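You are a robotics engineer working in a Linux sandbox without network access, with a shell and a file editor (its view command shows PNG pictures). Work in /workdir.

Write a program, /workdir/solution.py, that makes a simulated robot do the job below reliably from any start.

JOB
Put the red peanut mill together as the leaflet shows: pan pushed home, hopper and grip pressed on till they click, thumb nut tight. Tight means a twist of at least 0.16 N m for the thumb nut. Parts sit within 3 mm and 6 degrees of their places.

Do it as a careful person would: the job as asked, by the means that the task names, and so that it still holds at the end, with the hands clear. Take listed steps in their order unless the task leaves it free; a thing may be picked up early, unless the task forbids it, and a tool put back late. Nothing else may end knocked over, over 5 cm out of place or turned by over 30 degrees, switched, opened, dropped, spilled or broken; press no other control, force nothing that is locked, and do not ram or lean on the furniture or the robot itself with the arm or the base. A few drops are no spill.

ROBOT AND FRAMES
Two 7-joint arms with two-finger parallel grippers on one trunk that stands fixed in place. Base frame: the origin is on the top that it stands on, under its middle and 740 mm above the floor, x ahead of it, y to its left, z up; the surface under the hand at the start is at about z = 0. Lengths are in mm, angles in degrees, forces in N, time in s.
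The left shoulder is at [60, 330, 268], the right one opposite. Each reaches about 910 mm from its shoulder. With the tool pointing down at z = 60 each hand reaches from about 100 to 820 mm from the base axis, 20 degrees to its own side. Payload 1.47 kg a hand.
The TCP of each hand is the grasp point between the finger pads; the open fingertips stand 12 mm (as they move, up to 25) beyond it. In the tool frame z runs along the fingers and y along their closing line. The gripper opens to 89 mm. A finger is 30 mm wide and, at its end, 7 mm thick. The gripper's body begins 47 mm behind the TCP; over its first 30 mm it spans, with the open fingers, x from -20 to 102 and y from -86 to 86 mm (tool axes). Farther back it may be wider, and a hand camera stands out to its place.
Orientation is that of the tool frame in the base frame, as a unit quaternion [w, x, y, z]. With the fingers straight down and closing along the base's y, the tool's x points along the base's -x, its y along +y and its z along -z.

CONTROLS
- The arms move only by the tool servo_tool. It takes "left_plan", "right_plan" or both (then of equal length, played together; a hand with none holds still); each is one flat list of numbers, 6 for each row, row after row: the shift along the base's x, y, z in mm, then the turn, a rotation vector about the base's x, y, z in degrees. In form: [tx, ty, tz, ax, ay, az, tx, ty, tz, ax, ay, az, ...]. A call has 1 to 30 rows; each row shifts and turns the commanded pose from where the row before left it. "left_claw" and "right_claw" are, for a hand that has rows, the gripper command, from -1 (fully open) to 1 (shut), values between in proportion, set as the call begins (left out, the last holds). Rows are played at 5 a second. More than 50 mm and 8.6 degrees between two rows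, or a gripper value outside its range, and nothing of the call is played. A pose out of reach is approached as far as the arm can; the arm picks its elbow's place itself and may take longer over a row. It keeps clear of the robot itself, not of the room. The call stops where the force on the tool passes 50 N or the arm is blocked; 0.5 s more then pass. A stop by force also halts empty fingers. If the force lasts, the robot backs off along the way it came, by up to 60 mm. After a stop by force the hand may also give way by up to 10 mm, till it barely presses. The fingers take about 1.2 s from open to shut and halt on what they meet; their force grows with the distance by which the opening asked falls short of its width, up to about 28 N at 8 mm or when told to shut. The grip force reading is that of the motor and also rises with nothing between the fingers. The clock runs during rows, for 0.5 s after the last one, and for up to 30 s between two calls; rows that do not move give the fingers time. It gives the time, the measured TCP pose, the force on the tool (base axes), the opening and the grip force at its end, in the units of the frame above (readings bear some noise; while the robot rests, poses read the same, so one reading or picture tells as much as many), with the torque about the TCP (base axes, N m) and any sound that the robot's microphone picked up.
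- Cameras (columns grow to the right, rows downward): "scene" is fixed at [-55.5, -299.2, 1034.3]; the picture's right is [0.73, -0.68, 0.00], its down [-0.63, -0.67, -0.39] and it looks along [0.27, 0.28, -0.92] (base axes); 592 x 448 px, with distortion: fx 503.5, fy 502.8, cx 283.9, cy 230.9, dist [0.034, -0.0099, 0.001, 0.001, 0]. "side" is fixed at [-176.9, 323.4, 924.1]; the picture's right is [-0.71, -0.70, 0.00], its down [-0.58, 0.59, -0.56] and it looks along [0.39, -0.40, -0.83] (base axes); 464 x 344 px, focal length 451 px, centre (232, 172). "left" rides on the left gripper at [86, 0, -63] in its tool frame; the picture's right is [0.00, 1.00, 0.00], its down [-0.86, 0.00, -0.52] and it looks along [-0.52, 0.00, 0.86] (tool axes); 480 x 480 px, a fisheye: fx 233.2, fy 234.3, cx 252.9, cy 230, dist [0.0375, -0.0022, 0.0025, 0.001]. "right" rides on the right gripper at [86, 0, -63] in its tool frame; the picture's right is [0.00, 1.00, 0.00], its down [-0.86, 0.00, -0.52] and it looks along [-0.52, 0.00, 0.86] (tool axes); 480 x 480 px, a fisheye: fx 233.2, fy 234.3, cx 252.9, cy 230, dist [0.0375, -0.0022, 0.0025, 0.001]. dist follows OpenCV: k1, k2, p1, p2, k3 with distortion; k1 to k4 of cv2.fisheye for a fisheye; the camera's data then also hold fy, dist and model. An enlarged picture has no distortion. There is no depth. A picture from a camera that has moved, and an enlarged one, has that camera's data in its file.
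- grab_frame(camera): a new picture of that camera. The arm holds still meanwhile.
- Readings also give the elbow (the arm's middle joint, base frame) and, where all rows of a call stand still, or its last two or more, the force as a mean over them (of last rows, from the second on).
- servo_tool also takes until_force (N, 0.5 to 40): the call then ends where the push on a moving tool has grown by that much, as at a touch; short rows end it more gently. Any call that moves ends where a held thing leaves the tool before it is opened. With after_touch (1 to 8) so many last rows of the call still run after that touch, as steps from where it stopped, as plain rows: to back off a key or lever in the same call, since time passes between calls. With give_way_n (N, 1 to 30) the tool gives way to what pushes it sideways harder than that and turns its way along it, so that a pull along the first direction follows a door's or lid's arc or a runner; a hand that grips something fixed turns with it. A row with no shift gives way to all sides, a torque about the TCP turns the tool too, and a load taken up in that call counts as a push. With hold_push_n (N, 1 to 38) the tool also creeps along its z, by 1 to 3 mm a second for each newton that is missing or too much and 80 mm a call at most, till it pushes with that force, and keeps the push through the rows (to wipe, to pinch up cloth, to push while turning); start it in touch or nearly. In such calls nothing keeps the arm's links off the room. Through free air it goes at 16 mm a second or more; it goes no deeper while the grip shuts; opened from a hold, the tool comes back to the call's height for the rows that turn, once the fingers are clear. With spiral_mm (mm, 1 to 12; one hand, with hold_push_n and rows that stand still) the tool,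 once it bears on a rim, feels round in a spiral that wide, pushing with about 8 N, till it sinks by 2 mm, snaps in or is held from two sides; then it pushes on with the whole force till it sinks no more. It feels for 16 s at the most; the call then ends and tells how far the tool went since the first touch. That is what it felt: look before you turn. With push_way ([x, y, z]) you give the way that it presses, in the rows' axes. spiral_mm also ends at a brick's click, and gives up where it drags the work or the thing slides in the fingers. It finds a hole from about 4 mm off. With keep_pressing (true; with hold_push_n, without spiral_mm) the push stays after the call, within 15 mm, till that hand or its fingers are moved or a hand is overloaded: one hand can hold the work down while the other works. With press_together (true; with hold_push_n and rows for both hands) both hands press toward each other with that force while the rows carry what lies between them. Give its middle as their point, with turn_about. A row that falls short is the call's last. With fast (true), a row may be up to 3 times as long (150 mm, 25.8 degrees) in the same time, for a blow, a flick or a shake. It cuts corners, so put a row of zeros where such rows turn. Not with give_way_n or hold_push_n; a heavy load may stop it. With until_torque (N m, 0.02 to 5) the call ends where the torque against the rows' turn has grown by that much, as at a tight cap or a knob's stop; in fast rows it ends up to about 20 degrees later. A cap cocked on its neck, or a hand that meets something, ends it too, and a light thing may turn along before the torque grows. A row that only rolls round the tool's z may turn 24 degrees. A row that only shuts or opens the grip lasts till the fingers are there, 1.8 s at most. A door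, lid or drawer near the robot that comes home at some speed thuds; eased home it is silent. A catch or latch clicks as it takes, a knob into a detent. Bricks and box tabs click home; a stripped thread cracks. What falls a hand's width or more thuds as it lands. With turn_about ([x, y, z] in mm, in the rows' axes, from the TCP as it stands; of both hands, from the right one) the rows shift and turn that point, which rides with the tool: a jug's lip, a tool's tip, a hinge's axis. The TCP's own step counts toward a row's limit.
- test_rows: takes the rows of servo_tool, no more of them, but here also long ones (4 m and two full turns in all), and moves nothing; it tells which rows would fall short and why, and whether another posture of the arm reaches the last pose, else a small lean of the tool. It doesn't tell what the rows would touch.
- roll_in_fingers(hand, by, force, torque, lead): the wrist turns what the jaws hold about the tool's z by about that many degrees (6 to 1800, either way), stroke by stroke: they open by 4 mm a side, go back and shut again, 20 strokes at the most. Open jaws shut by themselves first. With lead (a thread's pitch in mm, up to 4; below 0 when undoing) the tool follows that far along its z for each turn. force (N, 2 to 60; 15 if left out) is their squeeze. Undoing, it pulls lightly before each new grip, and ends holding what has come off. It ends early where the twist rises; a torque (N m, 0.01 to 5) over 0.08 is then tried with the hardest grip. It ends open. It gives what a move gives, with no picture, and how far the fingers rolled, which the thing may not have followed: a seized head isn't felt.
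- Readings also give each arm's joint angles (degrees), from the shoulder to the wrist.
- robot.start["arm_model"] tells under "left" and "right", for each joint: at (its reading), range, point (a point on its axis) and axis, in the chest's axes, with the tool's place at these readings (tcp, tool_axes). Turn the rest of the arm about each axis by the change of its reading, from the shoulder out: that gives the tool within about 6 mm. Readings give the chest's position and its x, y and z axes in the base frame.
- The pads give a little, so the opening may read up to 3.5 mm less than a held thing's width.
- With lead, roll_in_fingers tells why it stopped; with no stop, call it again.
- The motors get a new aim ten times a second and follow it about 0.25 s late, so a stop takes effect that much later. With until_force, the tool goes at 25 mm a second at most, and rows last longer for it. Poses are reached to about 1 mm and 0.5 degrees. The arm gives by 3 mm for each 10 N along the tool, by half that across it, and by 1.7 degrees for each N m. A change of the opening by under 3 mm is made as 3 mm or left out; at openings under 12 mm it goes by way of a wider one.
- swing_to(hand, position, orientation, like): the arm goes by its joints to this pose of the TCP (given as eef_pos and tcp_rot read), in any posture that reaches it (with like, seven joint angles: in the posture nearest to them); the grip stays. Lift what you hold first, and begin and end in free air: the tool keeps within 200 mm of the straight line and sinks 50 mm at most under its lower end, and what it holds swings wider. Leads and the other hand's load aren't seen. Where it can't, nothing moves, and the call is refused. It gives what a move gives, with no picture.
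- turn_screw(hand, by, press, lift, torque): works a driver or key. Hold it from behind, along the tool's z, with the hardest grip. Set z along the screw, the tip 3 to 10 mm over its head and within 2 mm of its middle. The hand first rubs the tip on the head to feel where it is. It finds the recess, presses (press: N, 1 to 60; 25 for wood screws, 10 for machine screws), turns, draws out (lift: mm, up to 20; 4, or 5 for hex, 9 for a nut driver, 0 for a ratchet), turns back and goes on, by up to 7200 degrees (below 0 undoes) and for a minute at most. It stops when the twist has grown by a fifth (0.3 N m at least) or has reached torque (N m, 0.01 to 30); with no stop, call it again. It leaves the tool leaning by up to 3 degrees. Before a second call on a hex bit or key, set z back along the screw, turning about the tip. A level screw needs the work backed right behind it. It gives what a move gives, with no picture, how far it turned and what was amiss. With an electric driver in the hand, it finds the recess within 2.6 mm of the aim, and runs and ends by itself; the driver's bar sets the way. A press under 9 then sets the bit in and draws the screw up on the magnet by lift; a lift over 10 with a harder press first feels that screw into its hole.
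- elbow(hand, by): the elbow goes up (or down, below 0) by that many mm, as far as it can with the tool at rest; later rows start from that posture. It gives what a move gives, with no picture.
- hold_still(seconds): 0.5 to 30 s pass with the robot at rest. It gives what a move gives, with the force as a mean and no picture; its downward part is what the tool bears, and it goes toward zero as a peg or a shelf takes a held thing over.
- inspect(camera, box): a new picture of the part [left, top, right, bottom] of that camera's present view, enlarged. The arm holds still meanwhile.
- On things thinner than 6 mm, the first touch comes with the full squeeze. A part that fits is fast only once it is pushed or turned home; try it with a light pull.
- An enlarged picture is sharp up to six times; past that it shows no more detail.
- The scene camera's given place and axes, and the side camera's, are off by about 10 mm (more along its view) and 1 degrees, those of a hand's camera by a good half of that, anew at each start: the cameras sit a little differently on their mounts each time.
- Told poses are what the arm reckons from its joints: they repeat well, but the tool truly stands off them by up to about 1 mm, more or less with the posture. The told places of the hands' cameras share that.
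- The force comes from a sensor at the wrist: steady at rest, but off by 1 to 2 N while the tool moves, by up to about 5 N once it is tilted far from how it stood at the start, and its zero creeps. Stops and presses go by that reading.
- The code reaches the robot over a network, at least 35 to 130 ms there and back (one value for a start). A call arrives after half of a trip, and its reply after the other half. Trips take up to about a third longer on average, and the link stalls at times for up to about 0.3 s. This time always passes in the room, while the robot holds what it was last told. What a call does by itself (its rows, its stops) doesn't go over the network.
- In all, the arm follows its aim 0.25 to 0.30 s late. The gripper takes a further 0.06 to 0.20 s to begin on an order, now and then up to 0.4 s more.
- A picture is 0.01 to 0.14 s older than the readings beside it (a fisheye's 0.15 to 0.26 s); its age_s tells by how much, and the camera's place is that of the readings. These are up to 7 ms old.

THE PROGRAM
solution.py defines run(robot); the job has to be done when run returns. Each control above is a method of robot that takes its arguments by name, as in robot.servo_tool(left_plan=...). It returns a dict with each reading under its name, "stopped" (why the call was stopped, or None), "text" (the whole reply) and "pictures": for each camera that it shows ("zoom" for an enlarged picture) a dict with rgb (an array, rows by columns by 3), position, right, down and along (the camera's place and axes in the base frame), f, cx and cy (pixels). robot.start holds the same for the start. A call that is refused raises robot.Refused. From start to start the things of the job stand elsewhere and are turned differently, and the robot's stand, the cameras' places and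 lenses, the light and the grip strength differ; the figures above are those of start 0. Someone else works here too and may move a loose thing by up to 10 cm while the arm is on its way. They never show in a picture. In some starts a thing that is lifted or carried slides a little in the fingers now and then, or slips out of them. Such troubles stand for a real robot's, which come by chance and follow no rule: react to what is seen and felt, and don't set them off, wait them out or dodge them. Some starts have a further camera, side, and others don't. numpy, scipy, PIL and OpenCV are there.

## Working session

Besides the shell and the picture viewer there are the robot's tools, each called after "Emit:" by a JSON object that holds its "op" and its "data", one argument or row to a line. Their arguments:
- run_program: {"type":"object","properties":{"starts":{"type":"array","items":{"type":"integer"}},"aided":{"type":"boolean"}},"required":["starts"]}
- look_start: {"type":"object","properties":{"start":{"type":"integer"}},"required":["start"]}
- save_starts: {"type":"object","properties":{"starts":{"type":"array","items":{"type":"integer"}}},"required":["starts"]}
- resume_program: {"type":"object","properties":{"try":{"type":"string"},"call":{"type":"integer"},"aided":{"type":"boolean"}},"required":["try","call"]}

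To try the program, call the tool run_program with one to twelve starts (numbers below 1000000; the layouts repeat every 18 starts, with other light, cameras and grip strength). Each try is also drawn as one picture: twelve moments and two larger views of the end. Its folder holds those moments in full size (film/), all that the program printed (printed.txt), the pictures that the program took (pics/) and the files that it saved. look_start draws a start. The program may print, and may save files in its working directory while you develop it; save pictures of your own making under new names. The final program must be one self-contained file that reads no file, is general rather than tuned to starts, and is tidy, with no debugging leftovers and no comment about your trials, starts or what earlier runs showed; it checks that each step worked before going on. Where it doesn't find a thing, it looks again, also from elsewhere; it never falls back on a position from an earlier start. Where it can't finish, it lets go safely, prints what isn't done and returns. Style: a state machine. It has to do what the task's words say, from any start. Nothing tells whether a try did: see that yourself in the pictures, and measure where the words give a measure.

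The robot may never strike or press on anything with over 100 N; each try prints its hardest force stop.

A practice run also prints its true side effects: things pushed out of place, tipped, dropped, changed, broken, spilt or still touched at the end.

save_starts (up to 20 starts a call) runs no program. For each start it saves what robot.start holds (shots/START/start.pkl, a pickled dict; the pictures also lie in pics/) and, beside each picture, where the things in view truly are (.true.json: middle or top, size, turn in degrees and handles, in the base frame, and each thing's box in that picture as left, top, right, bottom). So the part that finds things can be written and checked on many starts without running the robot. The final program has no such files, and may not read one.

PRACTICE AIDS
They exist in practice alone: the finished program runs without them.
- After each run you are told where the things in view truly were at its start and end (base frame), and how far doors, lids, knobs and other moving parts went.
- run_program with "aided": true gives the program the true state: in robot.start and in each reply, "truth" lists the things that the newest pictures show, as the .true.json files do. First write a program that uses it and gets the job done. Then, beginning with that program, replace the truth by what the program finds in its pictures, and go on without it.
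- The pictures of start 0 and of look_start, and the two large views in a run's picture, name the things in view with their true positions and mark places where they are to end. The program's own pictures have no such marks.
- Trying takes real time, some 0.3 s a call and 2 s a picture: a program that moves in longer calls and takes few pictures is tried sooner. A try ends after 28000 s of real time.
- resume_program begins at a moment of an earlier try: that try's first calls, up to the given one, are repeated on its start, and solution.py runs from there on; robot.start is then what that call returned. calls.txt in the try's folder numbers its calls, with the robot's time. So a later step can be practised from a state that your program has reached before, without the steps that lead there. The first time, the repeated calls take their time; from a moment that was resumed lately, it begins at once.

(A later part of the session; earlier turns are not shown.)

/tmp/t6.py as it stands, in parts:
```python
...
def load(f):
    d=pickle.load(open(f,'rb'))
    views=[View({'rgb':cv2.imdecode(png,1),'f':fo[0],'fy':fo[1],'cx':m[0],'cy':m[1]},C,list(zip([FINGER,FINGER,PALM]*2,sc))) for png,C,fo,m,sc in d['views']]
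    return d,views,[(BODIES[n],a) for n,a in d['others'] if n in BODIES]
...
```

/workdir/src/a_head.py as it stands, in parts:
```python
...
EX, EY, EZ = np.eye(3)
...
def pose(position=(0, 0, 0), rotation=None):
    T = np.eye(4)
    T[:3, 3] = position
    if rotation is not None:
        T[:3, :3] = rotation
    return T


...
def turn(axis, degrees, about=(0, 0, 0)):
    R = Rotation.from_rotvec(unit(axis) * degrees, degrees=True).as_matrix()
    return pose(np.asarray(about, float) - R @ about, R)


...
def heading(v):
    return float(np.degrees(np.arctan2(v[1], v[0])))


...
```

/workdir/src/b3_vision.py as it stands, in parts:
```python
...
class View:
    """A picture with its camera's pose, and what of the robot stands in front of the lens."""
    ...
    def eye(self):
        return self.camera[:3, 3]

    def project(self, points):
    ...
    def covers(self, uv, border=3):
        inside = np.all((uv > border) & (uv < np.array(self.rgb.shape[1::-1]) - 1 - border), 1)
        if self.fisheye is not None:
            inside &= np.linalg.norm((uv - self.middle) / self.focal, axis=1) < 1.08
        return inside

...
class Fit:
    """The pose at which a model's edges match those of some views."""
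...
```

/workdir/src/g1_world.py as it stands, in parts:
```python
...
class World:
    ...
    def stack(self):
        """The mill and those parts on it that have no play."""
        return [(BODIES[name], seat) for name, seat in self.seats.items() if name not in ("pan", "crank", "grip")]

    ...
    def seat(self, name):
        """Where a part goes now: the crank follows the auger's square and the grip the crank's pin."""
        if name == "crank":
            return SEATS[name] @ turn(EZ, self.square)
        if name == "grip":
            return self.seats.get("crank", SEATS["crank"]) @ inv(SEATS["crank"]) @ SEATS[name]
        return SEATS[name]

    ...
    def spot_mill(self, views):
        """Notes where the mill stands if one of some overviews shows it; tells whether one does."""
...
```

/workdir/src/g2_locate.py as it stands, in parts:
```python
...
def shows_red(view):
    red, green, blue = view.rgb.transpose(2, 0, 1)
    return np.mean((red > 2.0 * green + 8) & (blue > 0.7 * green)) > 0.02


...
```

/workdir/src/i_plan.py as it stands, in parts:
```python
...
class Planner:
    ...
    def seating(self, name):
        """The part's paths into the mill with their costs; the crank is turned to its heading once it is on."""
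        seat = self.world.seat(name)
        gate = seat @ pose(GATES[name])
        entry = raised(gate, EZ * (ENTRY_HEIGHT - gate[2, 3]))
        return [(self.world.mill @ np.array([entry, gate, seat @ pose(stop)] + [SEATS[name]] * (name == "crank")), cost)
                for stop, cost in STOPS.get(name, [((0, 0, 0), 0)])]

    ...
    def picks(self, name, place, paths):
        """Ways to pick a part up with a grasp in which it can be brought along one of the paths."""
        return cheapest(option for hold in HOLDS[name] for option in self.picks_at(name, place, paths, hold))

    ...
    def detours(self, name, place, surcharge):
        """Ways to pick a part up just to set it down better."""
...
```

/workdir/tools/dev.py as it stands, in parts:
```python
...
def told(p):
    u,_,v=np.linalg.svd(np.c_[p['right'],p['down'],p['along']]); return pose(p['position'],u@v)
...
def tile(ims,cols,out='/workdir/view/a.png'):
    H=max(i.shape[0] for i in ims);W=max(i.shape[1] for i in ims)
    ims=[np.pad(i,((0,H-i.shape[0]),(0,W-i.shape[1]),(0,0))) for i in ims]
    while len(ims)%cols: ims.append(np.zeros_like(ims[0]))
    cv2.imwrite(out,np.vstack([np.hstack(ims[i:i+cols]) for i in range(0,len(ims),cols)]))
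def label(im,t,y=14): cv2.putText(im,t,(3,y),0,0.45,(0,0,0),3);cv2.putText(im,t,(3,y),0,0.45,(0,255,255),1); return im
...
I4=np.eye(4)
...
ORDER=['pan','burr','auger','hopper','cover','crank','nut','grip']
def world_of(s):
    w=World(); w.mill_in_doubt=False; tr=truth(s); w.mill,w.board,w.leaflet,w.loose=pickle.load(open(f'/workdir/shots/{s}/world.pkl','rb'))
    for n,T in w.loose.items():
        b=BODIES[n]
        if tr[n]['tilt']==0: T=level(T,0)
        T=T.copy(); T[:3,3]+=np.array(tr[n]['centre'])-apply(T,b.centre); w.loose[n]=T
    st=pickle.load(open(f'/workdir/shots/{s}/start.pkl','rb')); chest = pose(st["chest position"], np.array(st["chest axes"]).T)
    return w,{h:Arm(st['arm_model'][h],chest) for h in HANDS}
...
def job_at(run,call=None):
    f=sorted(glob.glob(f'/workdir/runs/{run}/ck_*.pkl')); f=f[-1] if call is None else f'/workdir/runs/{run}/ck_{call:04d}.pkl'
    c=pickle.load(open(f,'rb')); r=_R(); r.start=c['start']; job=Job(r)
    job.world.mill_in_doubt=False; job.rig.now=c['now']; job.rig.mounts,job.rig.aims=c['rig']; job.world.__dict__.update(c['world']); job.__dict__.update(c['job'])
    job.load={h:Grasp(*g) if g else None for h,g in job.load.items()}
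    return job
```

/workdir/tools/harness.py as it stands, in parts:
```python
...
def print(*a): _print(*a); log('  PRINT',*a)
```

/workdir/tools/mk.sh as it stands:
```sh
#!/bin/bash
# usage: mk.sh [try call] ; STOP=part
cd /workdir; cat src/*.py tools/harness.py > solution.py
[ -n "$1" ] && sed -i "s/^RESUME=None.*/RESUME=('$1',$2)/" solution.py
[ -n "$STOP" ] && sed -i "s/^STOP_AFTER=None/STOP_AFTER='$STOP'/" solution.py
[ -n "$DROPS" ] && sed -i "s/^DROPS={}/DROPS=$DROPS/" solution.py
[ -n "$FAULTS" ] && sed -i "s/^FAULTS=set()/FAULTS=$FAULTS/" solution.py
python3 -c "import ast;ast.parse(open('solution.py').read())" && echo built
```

```bash
cd /workdir; cat > /tmp/t4.py <<'EOF'
exec(open('/workdir/tools/dev.py').read())
def pic(run,n):
    d=json.load(open(f'/workdir/runs/{run}/pics/{n:03d}_zoom.json')); d['rgb']=cv2.imread(f'/workdir/runs/{run}/pics/{n:03d}_zoom.png')[:,:,::-1].copy(); return View(d,told(d))
run='035_start47'
for ck,ns in ((344,range(393,500)),(702,range(770,870))):
  job=job_at(run,ck); ims=[]
  for n in ns:
    if not os.path.exists(f'/workdir/runs/{run}/pics/{n:03d}_zoom.json'): continue
    v=pic(run,n); w=job.world; t=time.time()
    if not v.covers(v.project(np.array([225,-61,60.])),20)[0] or v.eye[2]<330: continue
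    w.mill=I4
    r=w.spot_mill([v]); print(n,shows_red(v),r,w.mill[:3,3],round(heading(w.mill[:3,0])),round(time.time()-t,1), round(Fit(w.stack(),pose((224.5,-61.7,8))@turn(EZ,152),[v],(5,5,8,.8,.8,3)).score,2))
    ims.append(label(cv2.resize(v.rgb[:,:,::-1],(330,330)),str(n)))
  tile(ims,4,f'/workdir/view/{"ab"[ck>400]}.png')
EOF
python3 /tmp/t4.py
```

```text
395 False False [0. 0. 0.] 0 0.0 0.52
399 False False [0. 0. 0.] 0 0.0 0.54
411 False False [0. 0. 0.] 0 0.0 0.47
420 False False [0. 0. 0.] 0 0.0 0.2
425 False False [0. 0. 0.] 0 0.0 0.42
440 False False [0. 0. 0.] 0 0.0 0.52
443 False False [0. 0. 0.] 0 0.0 0.53
456 False False [0. 0. 0.] 0 0.0 0.45
468 False False [0. 0. 0.] 0 0.0 0.07
473 False False [0. 0. 0.] 0 0.0 0.43
488 True True [231.87 -57.85   8.  ] 152 2.4 0.53
491 False False [0. 0. 0.] 0 0.0 0.54
774 False False [0. 0. 0.] 0 0.0 0.49
777 False False [0. 0. 0.] 0 0.0 0.48
789 True True [219.66 -67.39   8.  ] 152 2.9 0.44
798 False False [0. 0. 0.] 0 0.0 0.14
802 False False [0. 0. 0.] 0 0.0 0.04
861 False False [0. 0. 0.] 0 0.0 0.1
```

View /workdir/view/a.png

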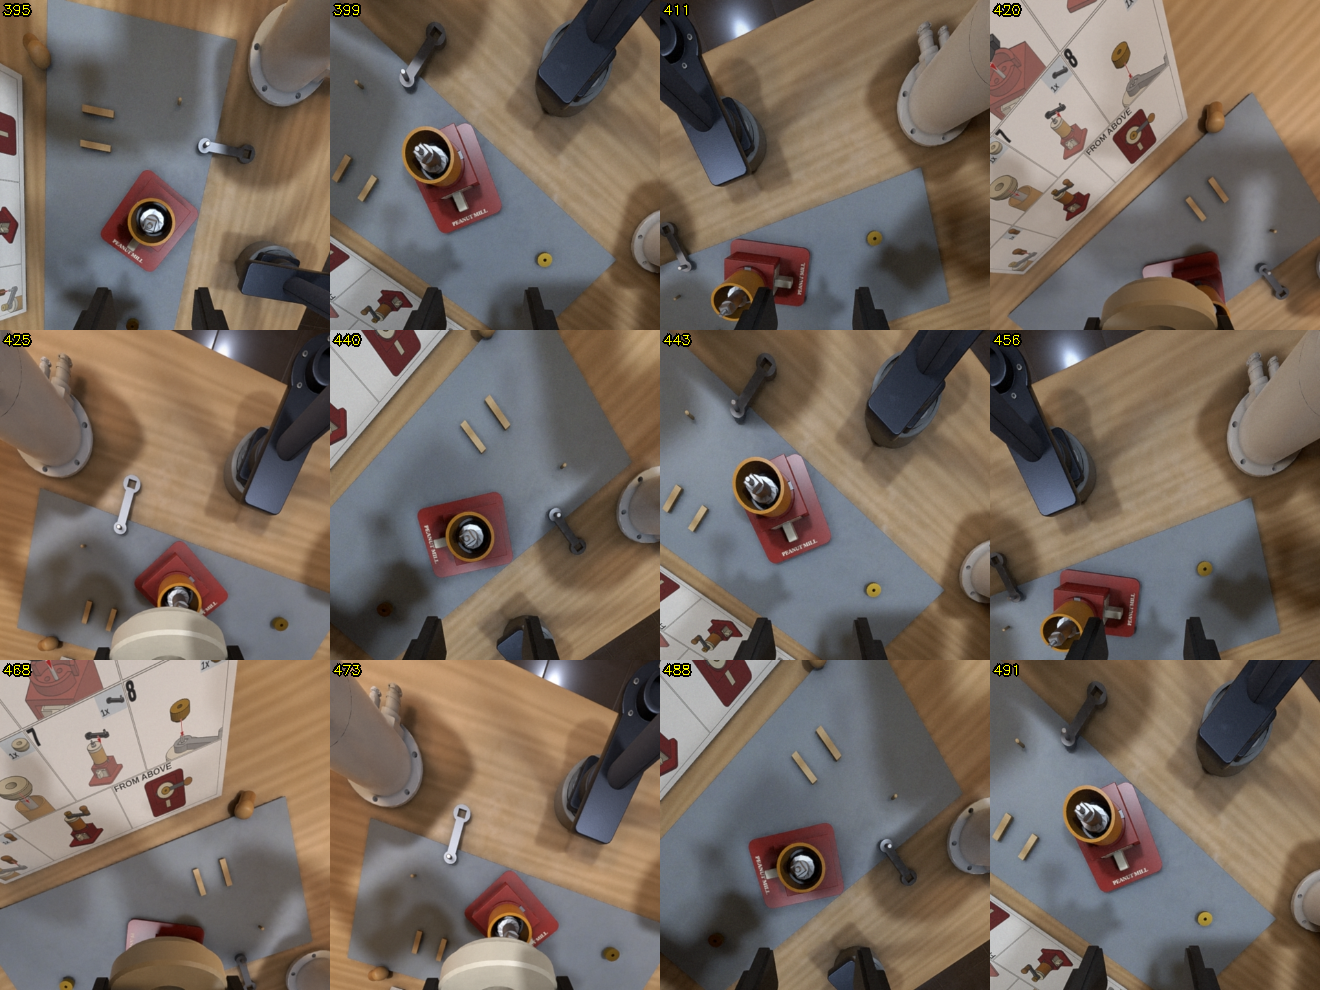

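```bash
cd /workdir; cat > /tmp/t5.py <<'EOF'
exec(open('/workdir/tools/dev.py').read())
def pic(run,n):
    d=json.load(open(f'/workdir/runs/{run}/pics/{n:03d}_zoom.json')); d['rgb']=cv2.imread(f'/workdir/runs/{run}/pics/{n:03d}_zoom.png')[:,:,::-1].copy(); return View(d,told(d))
def share(v,k=2.0):
    red, green, blue = v.rgb.transpose(2, 0, 1)
    return np.mean((red > k * green + 8) & (blue > 0.7 * green))*100
for d in sorted(glob.glob('/workdir/runs/03[3-5]_start*'))+sorted(glob.glob('/workdir/runs/02[5-9]_start*')):
    run=os.path.basename(d); fs=sorted(int(os.path.basename(f).split('_')[0]) for f in glob.glob(d+'/pics/*_zoom.json'))[:8]
    if not fs or fs[0]>30: continue
    print(run,[round(float(share(pic(run,n))),1) for n in fs],[round(float(share(pic(run,n),1.7)),1) for n in fs])
print([ (n,round(float(share(pic('035_start47',n))),1)) for n in (395,399,411,420,425,440,443,456,468,473,488,491,774,777,789,798)])
EOF
python3 /tmp/t5.py
```

```text
033_start16 [1.6, 3.2, 1.1, 1.2, 2.1, 2.8, 0.2, 1.4] [2.5, 3.3, 1.2, 1.7, 3.2, 2.9, 0.2, 1.4]
033_start8 [2.4, 2.5, 0.6, 3.0, 5.5, 1.8, 0.0, 0.0] [3.4, 2.6, 0.7, 3.7, 6.8, 1.9, 0.0, 0.0]
035_start44 [2.6, 3.2, 0.3, 2.7, 4.4, 1.9, 0.0, 0.0] [4.2, 3.3, 0.3, 3.1, 6.0, 2.0, 0.0, 0.0]
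035_start45 [2.2, 3.5, 0.5, 3.5, 5.3, 2.0, 0.0, 0.0] [3.8, 3.6, 0.6, 4.1, 7.2, 2.0, 0.0, 0.0]
035_start46 [2.6, 3.9, 3.0, 0.3, 2.2, 3.9, 1.9, 0.6] [3.9, 4.1, 3.0, 0.4, 3.1, 4.2, 1.9, 0.7]
035_start47 [1.9, 3.2, 0.8, 0.0, 1.9, 3.5, 5.1, 0.9] [2.4, 3.6, 1.0, 0.0, 3.0, 4.1, 5.2, 1.2]
035_start48 [4.5, 3.7, 0.0, 0.0, 2.8, 3.0, 6.4, 2.7] [5.8, 3.8, 0.0, 0.0, 3.6, 3.9, 6.8, 3.5]
035_start50 [4.1, 1.0, 0.0, 0.0, 3.7, 1.9, 0.1, 4.5] [5.1, 1.0, 0.0, 0.0, 4.6, 1.9, 0.1, 4.8]
025_start3 [2.5, 3.2, 0.3, 4.3, 7.7, 3.8, 0.0, 0.0] [3.8, 3.3, 0.3, 5.6, 9.0, 3.9, 0.0, 0.0]
025_start8 [2.7, 2.2, 0.1, 3.0, 5.4, 3.2, 0.0, 0.0] [4.1, 2.3, 0.1, 3.6, 6.7, 3.3, 0.0, 0.0]
026_start26 [2.9, 3.2, 0.0, 2.5, 5.6, 3.2, 0.0, 0.1] [4.4, 3.3, 0.0, 3.0, 6.8, 3.3, 0.0, 0.1]
026_start27 [2.9, 8.5, 0.1, 1.0, 2.9, 3.9, 0.0, 0.1] [4.1, 8.7, 0.1, 1.2, 4.5, 4.0, 0.0, 0.1]
026_start33 [2.0, 3.8, 1.3, 2.7, 5.5, 4.7, 0.0, 0.0] [3.3, 4.0, 1.4, 3.6, 7.3, 4.8, 0.1, 0.0]
026_start34 [1.9, 3.1, 0.0, 1.4, 3.4, 3.3, 0.0, 0.0] [3.4, 3.3, 0.0, 2.0, 4.8, 3.5, 0.0, 0.0]
028_start19 [1.6, 3.7, 1.2, 2.1, 3.3, 4.6, 0.0, 0.0] [2.6, 3.8, 1.3, 2.5, 4.9, 4.7, 0.0, 0.0]
028_start26 [2.9, 3.3, 0.0, 2.5, 5.5, 3.2, 0.0, 0.1] [4.4, 3.4, 0.0, 3.0, 6.7, 3.3, 0.0, 0.1]
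028_start30 [4.5, 4.6, 0.0, 0.0, 2.3, 4.0, 4.7, 2.8] [5.9, 5.0, 0.0, 0.0, 3.6, 4.5, 5.0, 3.4]
028_start34 [1.9, 3.0, 0.0, 1.4, 3.4, 3.4, 0.0, 0.0] [3.3, 3.2, 0.0, 2.0, 4.8, 3.5, 0.0, 0.0]
[(395, 1.2), (399, 1.5), (411, 1.8), (420, 1.3), (425, 1.7), (440, 1.9), (443, 1.5), (456, 1.8), (468, 1.1), (473, 1.7), (488, 2.1), (491, 1.5), (774, 1.8), (777, 1.5), (789, 2.4), (798, 1.0)]
```

```bash
cd /workdir; python3 - <<'EOF'
p='src/g2_locate.py'; s=open(p).read()
s=s.replace("return np.mean((red > 2.0 * green + 8) & (blue > 0.7 * green)) > 0.02","return np.mean((red > 1.7 * green + 8) & (blue > 0.7 * green)) > 0.005")
open(p,'w').write(s)
EOF
python3 /tmp/t4.py
```

```text
395 True True [232.96 -63.34   8.  ] 152 2.4 0.52
399 True True [227.91 -69.09   8.  ] 152 2.3 0.54
411 True True [219.53 -67.34   8.  ] 152 1.3 0.47
420 True False [0. 0. 0.] 0 2.2 0.2
425 True True [233.81 -58.36   8.  ] 153 2.2 0.42
440 True True [231.86 -57.68   8.  ] 152 2.3 0.52
443 True True [227.91 -69.16   8.  ] 152 2.2 0.53
456 True False [0. 0. 0.] 0 1.3 0.45
468 True False [0. 0. 0.] 0 2.3 0.07
473 True True [233.72 -58.43   8.  ] 153 2.2 0.43
488 True True [231.87 -57.85   8.  ] 152 2.5 0.53
491 True True [227.81 -69.06   8.  ] 152 2.4 0.54
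774 True True [232.35 -65.92   8.  ] 152 3.2 0.49
777 True True [230.71 -67.84   8.  ] 152 3.3 0.48
789 True True [219.66 -67.39   8.  ] 152 3.1 0.44
798 True False [0. 0. 0.] 0 3.1 0.14
802 False False [0. 0. 0.] 0 0.0 0.04
861 True False [0. 0. 0.] 0 2.9 0.1
```

```bash
cd /workdir; cat tools/t_plan.py; cat > /tmp/t6.py <<'EOF'
exec(open('/workdir/tools/dev.py').read())
for s in map(int,sys.argv[1:]):
    w,arms=world_of(s); pl=Planner(arms,w); out=[]
    for n in ORDER:
        t=time.time(); o=pl.picks(n,w.loose[n],pl.seating(n))
        if o: out.append(f"{n} {o[0].cost:.1f}")
        else:
            d=pl.detours(n,w.loose[n],3); out.append(f"{n} DETOUR {d[0].cost:.1f}" if d else f"{n} NONE")
        del w.loose[n]; w.seats[n]=w.seat(n)
    print(s,' | '.join(out),flush=True)
EOF
(python3 /tmp/t6.py 0 1 2 3 4 5 6 7 8 > /tmp/p1.txt 2>&1 &) ; timeout 560 python3 /tmp/t6.py 9 10 11 12 13 14 15 16 17 > /tmp/p2.txt 2>&1; cat /tmp/p1.txt /tmp/p2.txt
```

```text
exec(open('/workdir/tools/dev.py').read())
for s in map(int,sys.argv[1:]):
    w,arms=world_of(s); P=Planner(arms,w); line=f'{s:2d}'; notes=[]; t0=time.time()
    for n in ORDER:
        o=P.picks(n,w.loose[n],P.seating(n)); at=w.loose[n]
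        if not o or o[0].cost>7:
            d=P.detours(n,at,3); w.loose.pop(n); sd=P.set_downs(d[0].hand,d[0].detail) if d else []
            notes.append(f"   {n:6s} detour at {apply(at,BODIES[n].centre).round()} "+(f"{d[0].hand[0]} {d[0].cost:4.1f} w{d[0].detail.width} {describe(d[0].detail.pose)} {explain(arms,d[0],w.things(n),d[0].detail.width+GAPE)}" if d else 'NO PICK')+(f"\n        down {sd[0].cost:.1f} tilt {angle(sd[0].detail[-1][:3,2],EZ):.0f} at {sd[0].detail[-1][:3,3].round()} fit {[round(f.cost,1) for f in P.fittings(d[0].hand,d[0].detail)[:1]]}" if sd else ' NO DOWN'))
        w.loose.pop(n,None)
        if o:
            f=P.fittings(o[0].hand,o[0].detail); short=0
            if f and n=='pan': short=-(inv(w.mill@w.seat(n))@f[0].detail[-1])[1,3].round()
            line+=f" {n[:3]} {o[0].hand[0]}{o[0].cost:4.1f}"+(f'/{f[0].cost:.0f}' if f else '!')
            if n in PUSHES: p=P.pushes(n,short); line+=f'p{p[0].cost:.0f}' if p else ' NOPUSH'
        else: line+=f' {n[:3]} NONE'
        w.seats[n]=SEATS[n]@turn(EY,3.5*(n=='crank'))
    print('\n'.join([line+f' {time.time()-t0:.0f}s']+notes),flush=True)
0 pan 3.8 | burr 5.6 | auger 1.5 | hopper 1.3 | cover 2.3 | crank 1.7 | nut 1.4 | grip 4.7
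1 pan 2.0 | burr 3.7 | auger 7.7 | hopper 1.4 | cover 2.4 | crank 2.1 | nut 1.4 | grip 3.0
2 pan 2.7 | burr 3.9 | auger 1.0 | hopper 1.6 | cover 2.1 | crank 2.4 | nut 1.8 | grip 4.6
3 pan 2.9 | burr 4.4 | auger 1.2 | hopper 1.3 | cover 1.9 | crank 2.3 | nut 2.5 | grip 3.2
4 pan 2.8 | burr 4.0 | auger 0.8 | hopper 1.6 | cover 2.4 | crank 2.2 | nut 1.4 | grip 4.1
5 pan 3.4 | burr 3.4 | auger 1.2 | hopper 0.9 | cover 1.9 | crank 4.6 | nut 1.4 | grip 4.5
6 pan 2.1 | burr 3.7 | auger 0.9 | hopper 1.0 | cover 2.6 | crank 2.4 | nut 1.4 | grip 4.3
7 pan 6.8 | burr 3.7 | auger 1.1 | hopper 1.2 | cover 1.9 | crank 3.2 | nut 1.4 | grip 4.0
9 pan 2.1 | burr 3.3 | auger 4.9 | hopper 1.0 | cover 2.2 | crank 2.3 | nut 12.0 | grip 3.1
10 pan 2.7 | burr 2.9 | auger 8.6 | hopper 1.2 | cover 2.5 | crank 2.4 | nut 1.4 | grip 3.4
11 pan 1.9 | burr 2.9 | auger 1.0 | hopper 1.5 | cover 2.9 | crank 3.2 | nut 1.6 | grip 2.6
12 pan 10.8 | burr 3.0 | auger 3.4 | hopper 1.2 | cover 2.1 | crank 3.2 | nut 1.4 | grip 3.8
13 pan 2.7 | burr 3.7 | auger 0.8 | hopper 1.1 | cover 1.9 | crank 2.3 | nut 5.3 | grip 4.1
14 pan 3.9 | burr 3.9 | auger 1.0 | hopper 1.0 | cover 1.9 | crank 2.8 | nut 1.5 | grip 5.1
15 pan 4.7 | burr 4.1 | auger 1.0 | hopper 1.6 | cover 1.9 | crank 2.1 | nut DETOUR 5.3 | grip 6.8
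16 pan 1.9 | burr 3.3 | auger 11.7 | hopper 1.3 | cover 2.7 | crank NONE | nut 1.4 | grip 3.1
17 pan 2.0 | burr 3.7 | auger 0.8 | hopper 1.0 | cover 2.6 | crank 2.1 | nut 1.4 | grip 3.7
```

```bash
cd /workdir; tail -2 /tmp/p1.txt; tools/mk.sh; grep -n "^FAULTS\|^DROPS\|^RESUME\|^STOP_AFTER" solution.py; rm -rf src_036; cp -r src src_036
```

```text
7 pan 6.8 | burr 3.7 | auger 1.1 | hopper 1.2 | cover 1.9 | crank 3.2 | nut 1.4 | grip 4.0
8 pan 2.7 | burr 3.1 | auger 0.8 | hopper 1.1 | cover 1.9 | crank 1.7 | nut DETOUR 12.1 | grip 3.4
built
2337:RESUME=None   # (try, call)
2338:STOP_AFTER=None
2437:DROPS={}
2481:FAULTS=set()
```

Emit:
{"op": "run_program", "data": {
  "starts": [62,65,66,68,64,67]
}}

```text
start 62: the program ran to its end; ended at 1105 s after 649 calls; force stops 0; side effects: none; picture: runs/036_start62/film.png
truly, at the start (base frame, mm): peanut mill middle [346.0, 60.0, 90.0], turned 165.0 degrees; catch pan middle [201.0, 132.0, 25.0], turned -15.0 degrees; ring burr middle [192.0, -102.0, 18.0], turned 63.0 degrees; auger middle [447.0, -147.0, 54.0], turned 94.0 degrees; hopper cover middle [440.0, 271.0, 17.0], turned -156.0 degrees; crank middle [397.0, -83.0, 29.0], turned 165.0 degrees; hopper middle [357.0, 368.0, 36.0], turned 60.0 degrees; thumb nut middle [205.0, 353.0, 12.0], turned -101.0 degrees; crank grip middle [414.0, -228.0, 16.0], turned -143.0 degrees; mill leaflet middle [611.0, 66.0, 133.0], turned -91.0 degrees; mill board middle [347.0, 98.0, 12.0], turned -91.0 degrees
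truly, at the end (base frame, mm): peanut mill middle [346.0, 60.0, 90.0], turned 164.0 degrees; catch pan middle [344.0, 57.0, 36.0], turned 164.0 degrees; ring burr middle [340.0, 40.0, 82.0], turned 165.0 degrees; auger middle [340.0, 41.0, 116.0], turned 77.0 degrees; hopper cover middle [340.0, 41.0, 140.0], turned 159.0 degrees; crank middle [305.0, 49.0, 163.0], turned 167.0 degrees; hopper middle [340.0, 40.0, 110.0], turned 15.0 degrees; thumb nut middle [340.0, 40.0, 169.0], turned 19.0 degrees; crank grip middle [266.0, 57.0, 177.0], turned 4.0 degrees
auger, insert: it has shifted in the fingers
auger, carry: it has shifted in the fingers
The mill is assembled.

start 65: the program ran to its end; ended at 1196 s after 696 calls; force stops 0; side effects: none; picture: runs/036_start65/film.png
truly, at the start (base frame, mm): peanut mill middle [233.0, -43.0, 90.0], turned 152.0 degrees; catch pan middle [392.0, 188.0, 26.0], turned 127.0 degrees; ring burr middle [257.0, -340.0, 19.0], turned -174.0 degrees; auger middle [262.0, -173.0, 54.0], turned 101.0 degrees; hopper cover middle [188.0, 240.0, 17.0], turned 0.0 degrees; crank middle [123.0, -187.0, 19.0], turned 2.0 degrees; hopper middle [283.0, 271.0, 36.0], turned -27.0 degrees; thumb nut middle [235.0, 171.0, 16.0], turned 102.0 degrees; crank grip middle [433.0, -262.0, 19.0], turned 16.0 degrees; mill leaflet middle [560.0, -25.0, 133.0], turned -90.0 degrees; mill board middle [285.0, -25.0, 12.0], turned -90.0 degrees
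truly, at the end (base frame, mm): peanut mill middle [233.0, -43.0, 90.0], turned 152.0 degrees; catch pan middle [232.0, -46.0, 36.0], turned 152.0 degrees; ring burr middle [224.0, -61.0, 82.0], turned 152.0 degrees; auger middle [224.0, -61.0, 116.0], turned 149.0 degrees; hopper cover middle [224.0, -61.0, 140.0], turned -17.0 degrees; crank middle [193.0, -43.0, 163.0], turned 149.0 degrees; hopper middle [224.0, -61.0, 110.0], turned -40.0 degrees; thumb nut middle [224.0, -61.0, 169.0], turned -117.0 degrees; crank grip middle [159.0, -22.0, 177.0], turned 32.0 degrees
auger, pick: the auger isn't in the left hand
cover, pick: the cover isn't where it was
The mill is assembled.

start 66: the program ran to its end; ended at 1036 s after 550 calls; force stops 0; side effects: none; picture: runs/036_start66/film.png
truly, at the start (base frame, mm): peanut mill middle [226.0, -114.0, 90.0], turned -87.0 degrees; catch pan middle [117.0, 114.0, 25.0], turned 12.0 degrees; ring burr middle [340.0, -435.0, 17.0], turned -144.0 degrees; auger middle [157.0, -497.0, 15.0], turned 2.0 degrees; hopper cover middle [368.0, 175.0, 17.0], turned -72.0 degrees; crank middle [375.0, -217.0, 26.0], turned -165.0 degrees; hopper middle [255.0, 105.0, 36.0], turned -20.0 degrees; thumb nut middle [401.0, 44.0, 16.0], turned 106.0 degrees; crank grip middle [474.0, -324.0, 14.0], turned -158.0 degrees; mill leaflet middle [555.0, -90.0, 133.0], turned -87.0 degrees; mill board middle [276.0, -111.0, 12.0], turned -87.0 degrees
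truly, at the end (base frame, mm): peanut mill middle [226.0, -114.0, 90.0], turned -87.0 degrees; catch pan middle [229.0, -114.0, 36.0], turned -87.0 degrees; ring burr middle [247.0, -113.0, 82.0], turned -87.0 degrees; hopper cover middle [246.0, -113.0, 140.0], turned -113.0 degrees; crank middle [247.0, -149.0, 163.0], turned -89.0 degrees; hopper middle [246.0, -113.0, 110.0], turned -17.0 degrees; thumb nut middle [246.0, -113.0, 169.0], turned -70.0 degrees; crank grip middle [247.0, -189.0, 177.0], turned -152.0 degrees
The mill is assembled.

start 68: the program ran to its end; ended at 990 s after 529 calls; force stops 0; side effects: none; picture: runs/036_start68/film.png
truly, at the start (base frame, mm): peanut mill middle [386.0, -53.0, 90.0], turned 103.0 degrees; catch pan middle [365.0, 92.0, 26.0], turned 1.0 degrees; ring burr middle [314.0, -188.0, 20.0], turned 76.0 degrees; auger middle [174.0, -190.0, 46.0], turned -139.0 degrees; hopper cover middle [485.0, 206.0, 17.0], turned 117.0 degrees; crank middle [351.0, -281.0, 21.0], turned -32.0 degrees; hopper middle [441.0, 115.0, 36.0], turned -83.0 degrees; thumb nut middle [297.0, 80.0, 16.0], turned 34.0 degrees; crank grip middle [53.0, -205.0, 14.0], turned -83.0 degrees; mill board middle [352.0, -61.0, 12.0], turned -90.0 degrees; mill leaflet middle [610.0, -101.0, 133.0], turned -89.0 degrees
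truly, at the end (base frame, mm): peanut mill middle [386.0, -54.0, 90.0], turned 103.0 degrees; catch pan middle [383.0, -54.0, 36.0], turned 103.0 degrees; ring burr middle [367.0, -58.0, 82.0], turned 103.0 degrees; auger middle [366.0, -58.0, 116.0], turned -79.0 degrees; hopper cover middle [366.0, -58.0, 140.0], turned 85.0 degrees; crank middle [359.0, -23.0, 163.0], turned 101.0 degrees; hopper middle [367.0, -58.0, 110.0], turned -100.0 degrees; thumb nut middle [367.0, -58.0, 169.0], turned -172.0 degrees; crank grip middle [351.0, 16.0, 177.0], turned -78.0 degrees
The mill is assembled.

start 64: the program ran to its end; ended at 1169 s after 639 calls; force stops 0; side effects: none; picture: runs/036_start64/film.png
truly, at the start (base frame, mm): peanut mill middle [243.0, 15.0, 90.0], turned -92.0 degrees; catch pan middle [301.0, 130.0, 26.0], turned 92.0 degrees; ring burr middle [375.0, -305.0, 19.0], turned 145.0 degrees; auger middle [180.0, -355.0, 15.0], turned 171.0 degrees; hopper cover middle [361.0, 328.0, 15.0], turned -46.0 degrees; crank middle [244.0, -139.0, 21.0], turned 155.0 degrees; hopper middle [290.0, 237.0, 36.0], turned 80.0 degrees; thumb nut middle [394.0, 155.0, 16.0], turned 35.0 degrees; crank grip middle [388.0, -143.0, 22.0], turned -99.0 degrees; mill leaflet middle [560.0, -25.0, 133.0], turned -90.0 degrees; mill board middle [292.0, 13.0, 12.0], turned -92.0 degrees
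truly, at the end (base frame, mm): peanut mill middle [243.0, 15.0, 90.0], turned -92.0 degrees; catch pan middle [245.0, 15.0, 36.0], turned -92.0 degrees; ring burr middle [263.0, 14.0, 82.0], turned 87.0 degrees; auger middle [263.0, 14.0, 116.0], turned 0.0 degrees; hopper cover middle [263.0, 14.0, 140.0], turned -145.0 degrees; crank middle [263.0, -22.0, 163.0], turned -90.0 degrees; hopper middle [263.0, 14.0, 110.0], turned 78.0 degrees; thumb nut middle [263.0, 14.0, 169.0], turned -147.0 degrees; crank grip middle [263.0, -62.0, 177.0], turned -46.0 degrees; mill leaflet middle [560.0, -25.0, 133.0], turned -90.0 degrees
pan, pick: the pan isn't where it was
burr, pick: the burr isn't in the right hand
cover, pick: the cover isn't in the left hand
crank, carry: the left arm's swing was cut short: stopped (left hand): the held thing left the tool; the commanded pose is now the measured one
The mill is assembled.

start 67: the program ran to its end; ended at 992 s after 542 calls; force stops 0; side effects: none; picture: runs/036_start67/film.png
truly, at the start (base frame, mm): peanut mill middle [279.0, 30.0, 90.0], turned -94.0 degrees; catch pan middle [264.0, 158.0, 26.0], turned 117.0 degrees; ring burr middle [448.0, -114.0, 20.0], turned 178.0 degrees; auger middle [377.0, -130.0, 54.0], turned -97.0 degrees; hopper cover middle [424.0, 173.0, 17.0], turned 172.0 degrees; crank middle [268.0, -248.0, 21.0], turned -25.0 degrees; hopper middle [362.0, 328.0, 36.0], turned -70.0 degrees; thumb nut middle [262.0, 338.0, 16.0], turned -4.0 degrees; crank grip middle [441.0, -248.0, 22.0], turned 25.0 degrees; mill leaflet middle [608.0, -2.0, 133.0], turned -91.0 degrees; mill board middle [329.0, 27.0, 12.0], turned -94.0 degrees
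truly, at the end (base frame, mm): peanut mill middle [280.0, 30.0, 90.0], turned -94.0 degrees; catch pan middle [282.0, 30.0, 36.0], turned -94.0 degrees; ring burr middle [300.0, 29.0, 82.0], turned 86.0 degrees; auger middle [300.0, 29.0, 116.0], turned -92.0 degrees; hopper cover middle [300.0, 29.0, 140.0], turned 138.0 degrees; crank middle [299.0, -7.0, 163.0], turned -92.0 degrees; hopper middle [300.0, 29.0, 110.0], turned -118.0 degrees; thumb nut middle [300.0, 29.0, 169.0], turned -9.0 degrees; crank grip middle [298.0, -47.0, 177.0], turned 55.0 degrees; mill board middle [329.0, 27.0, 12.0], turned -94.0 degrees
The mill is assembled.
```

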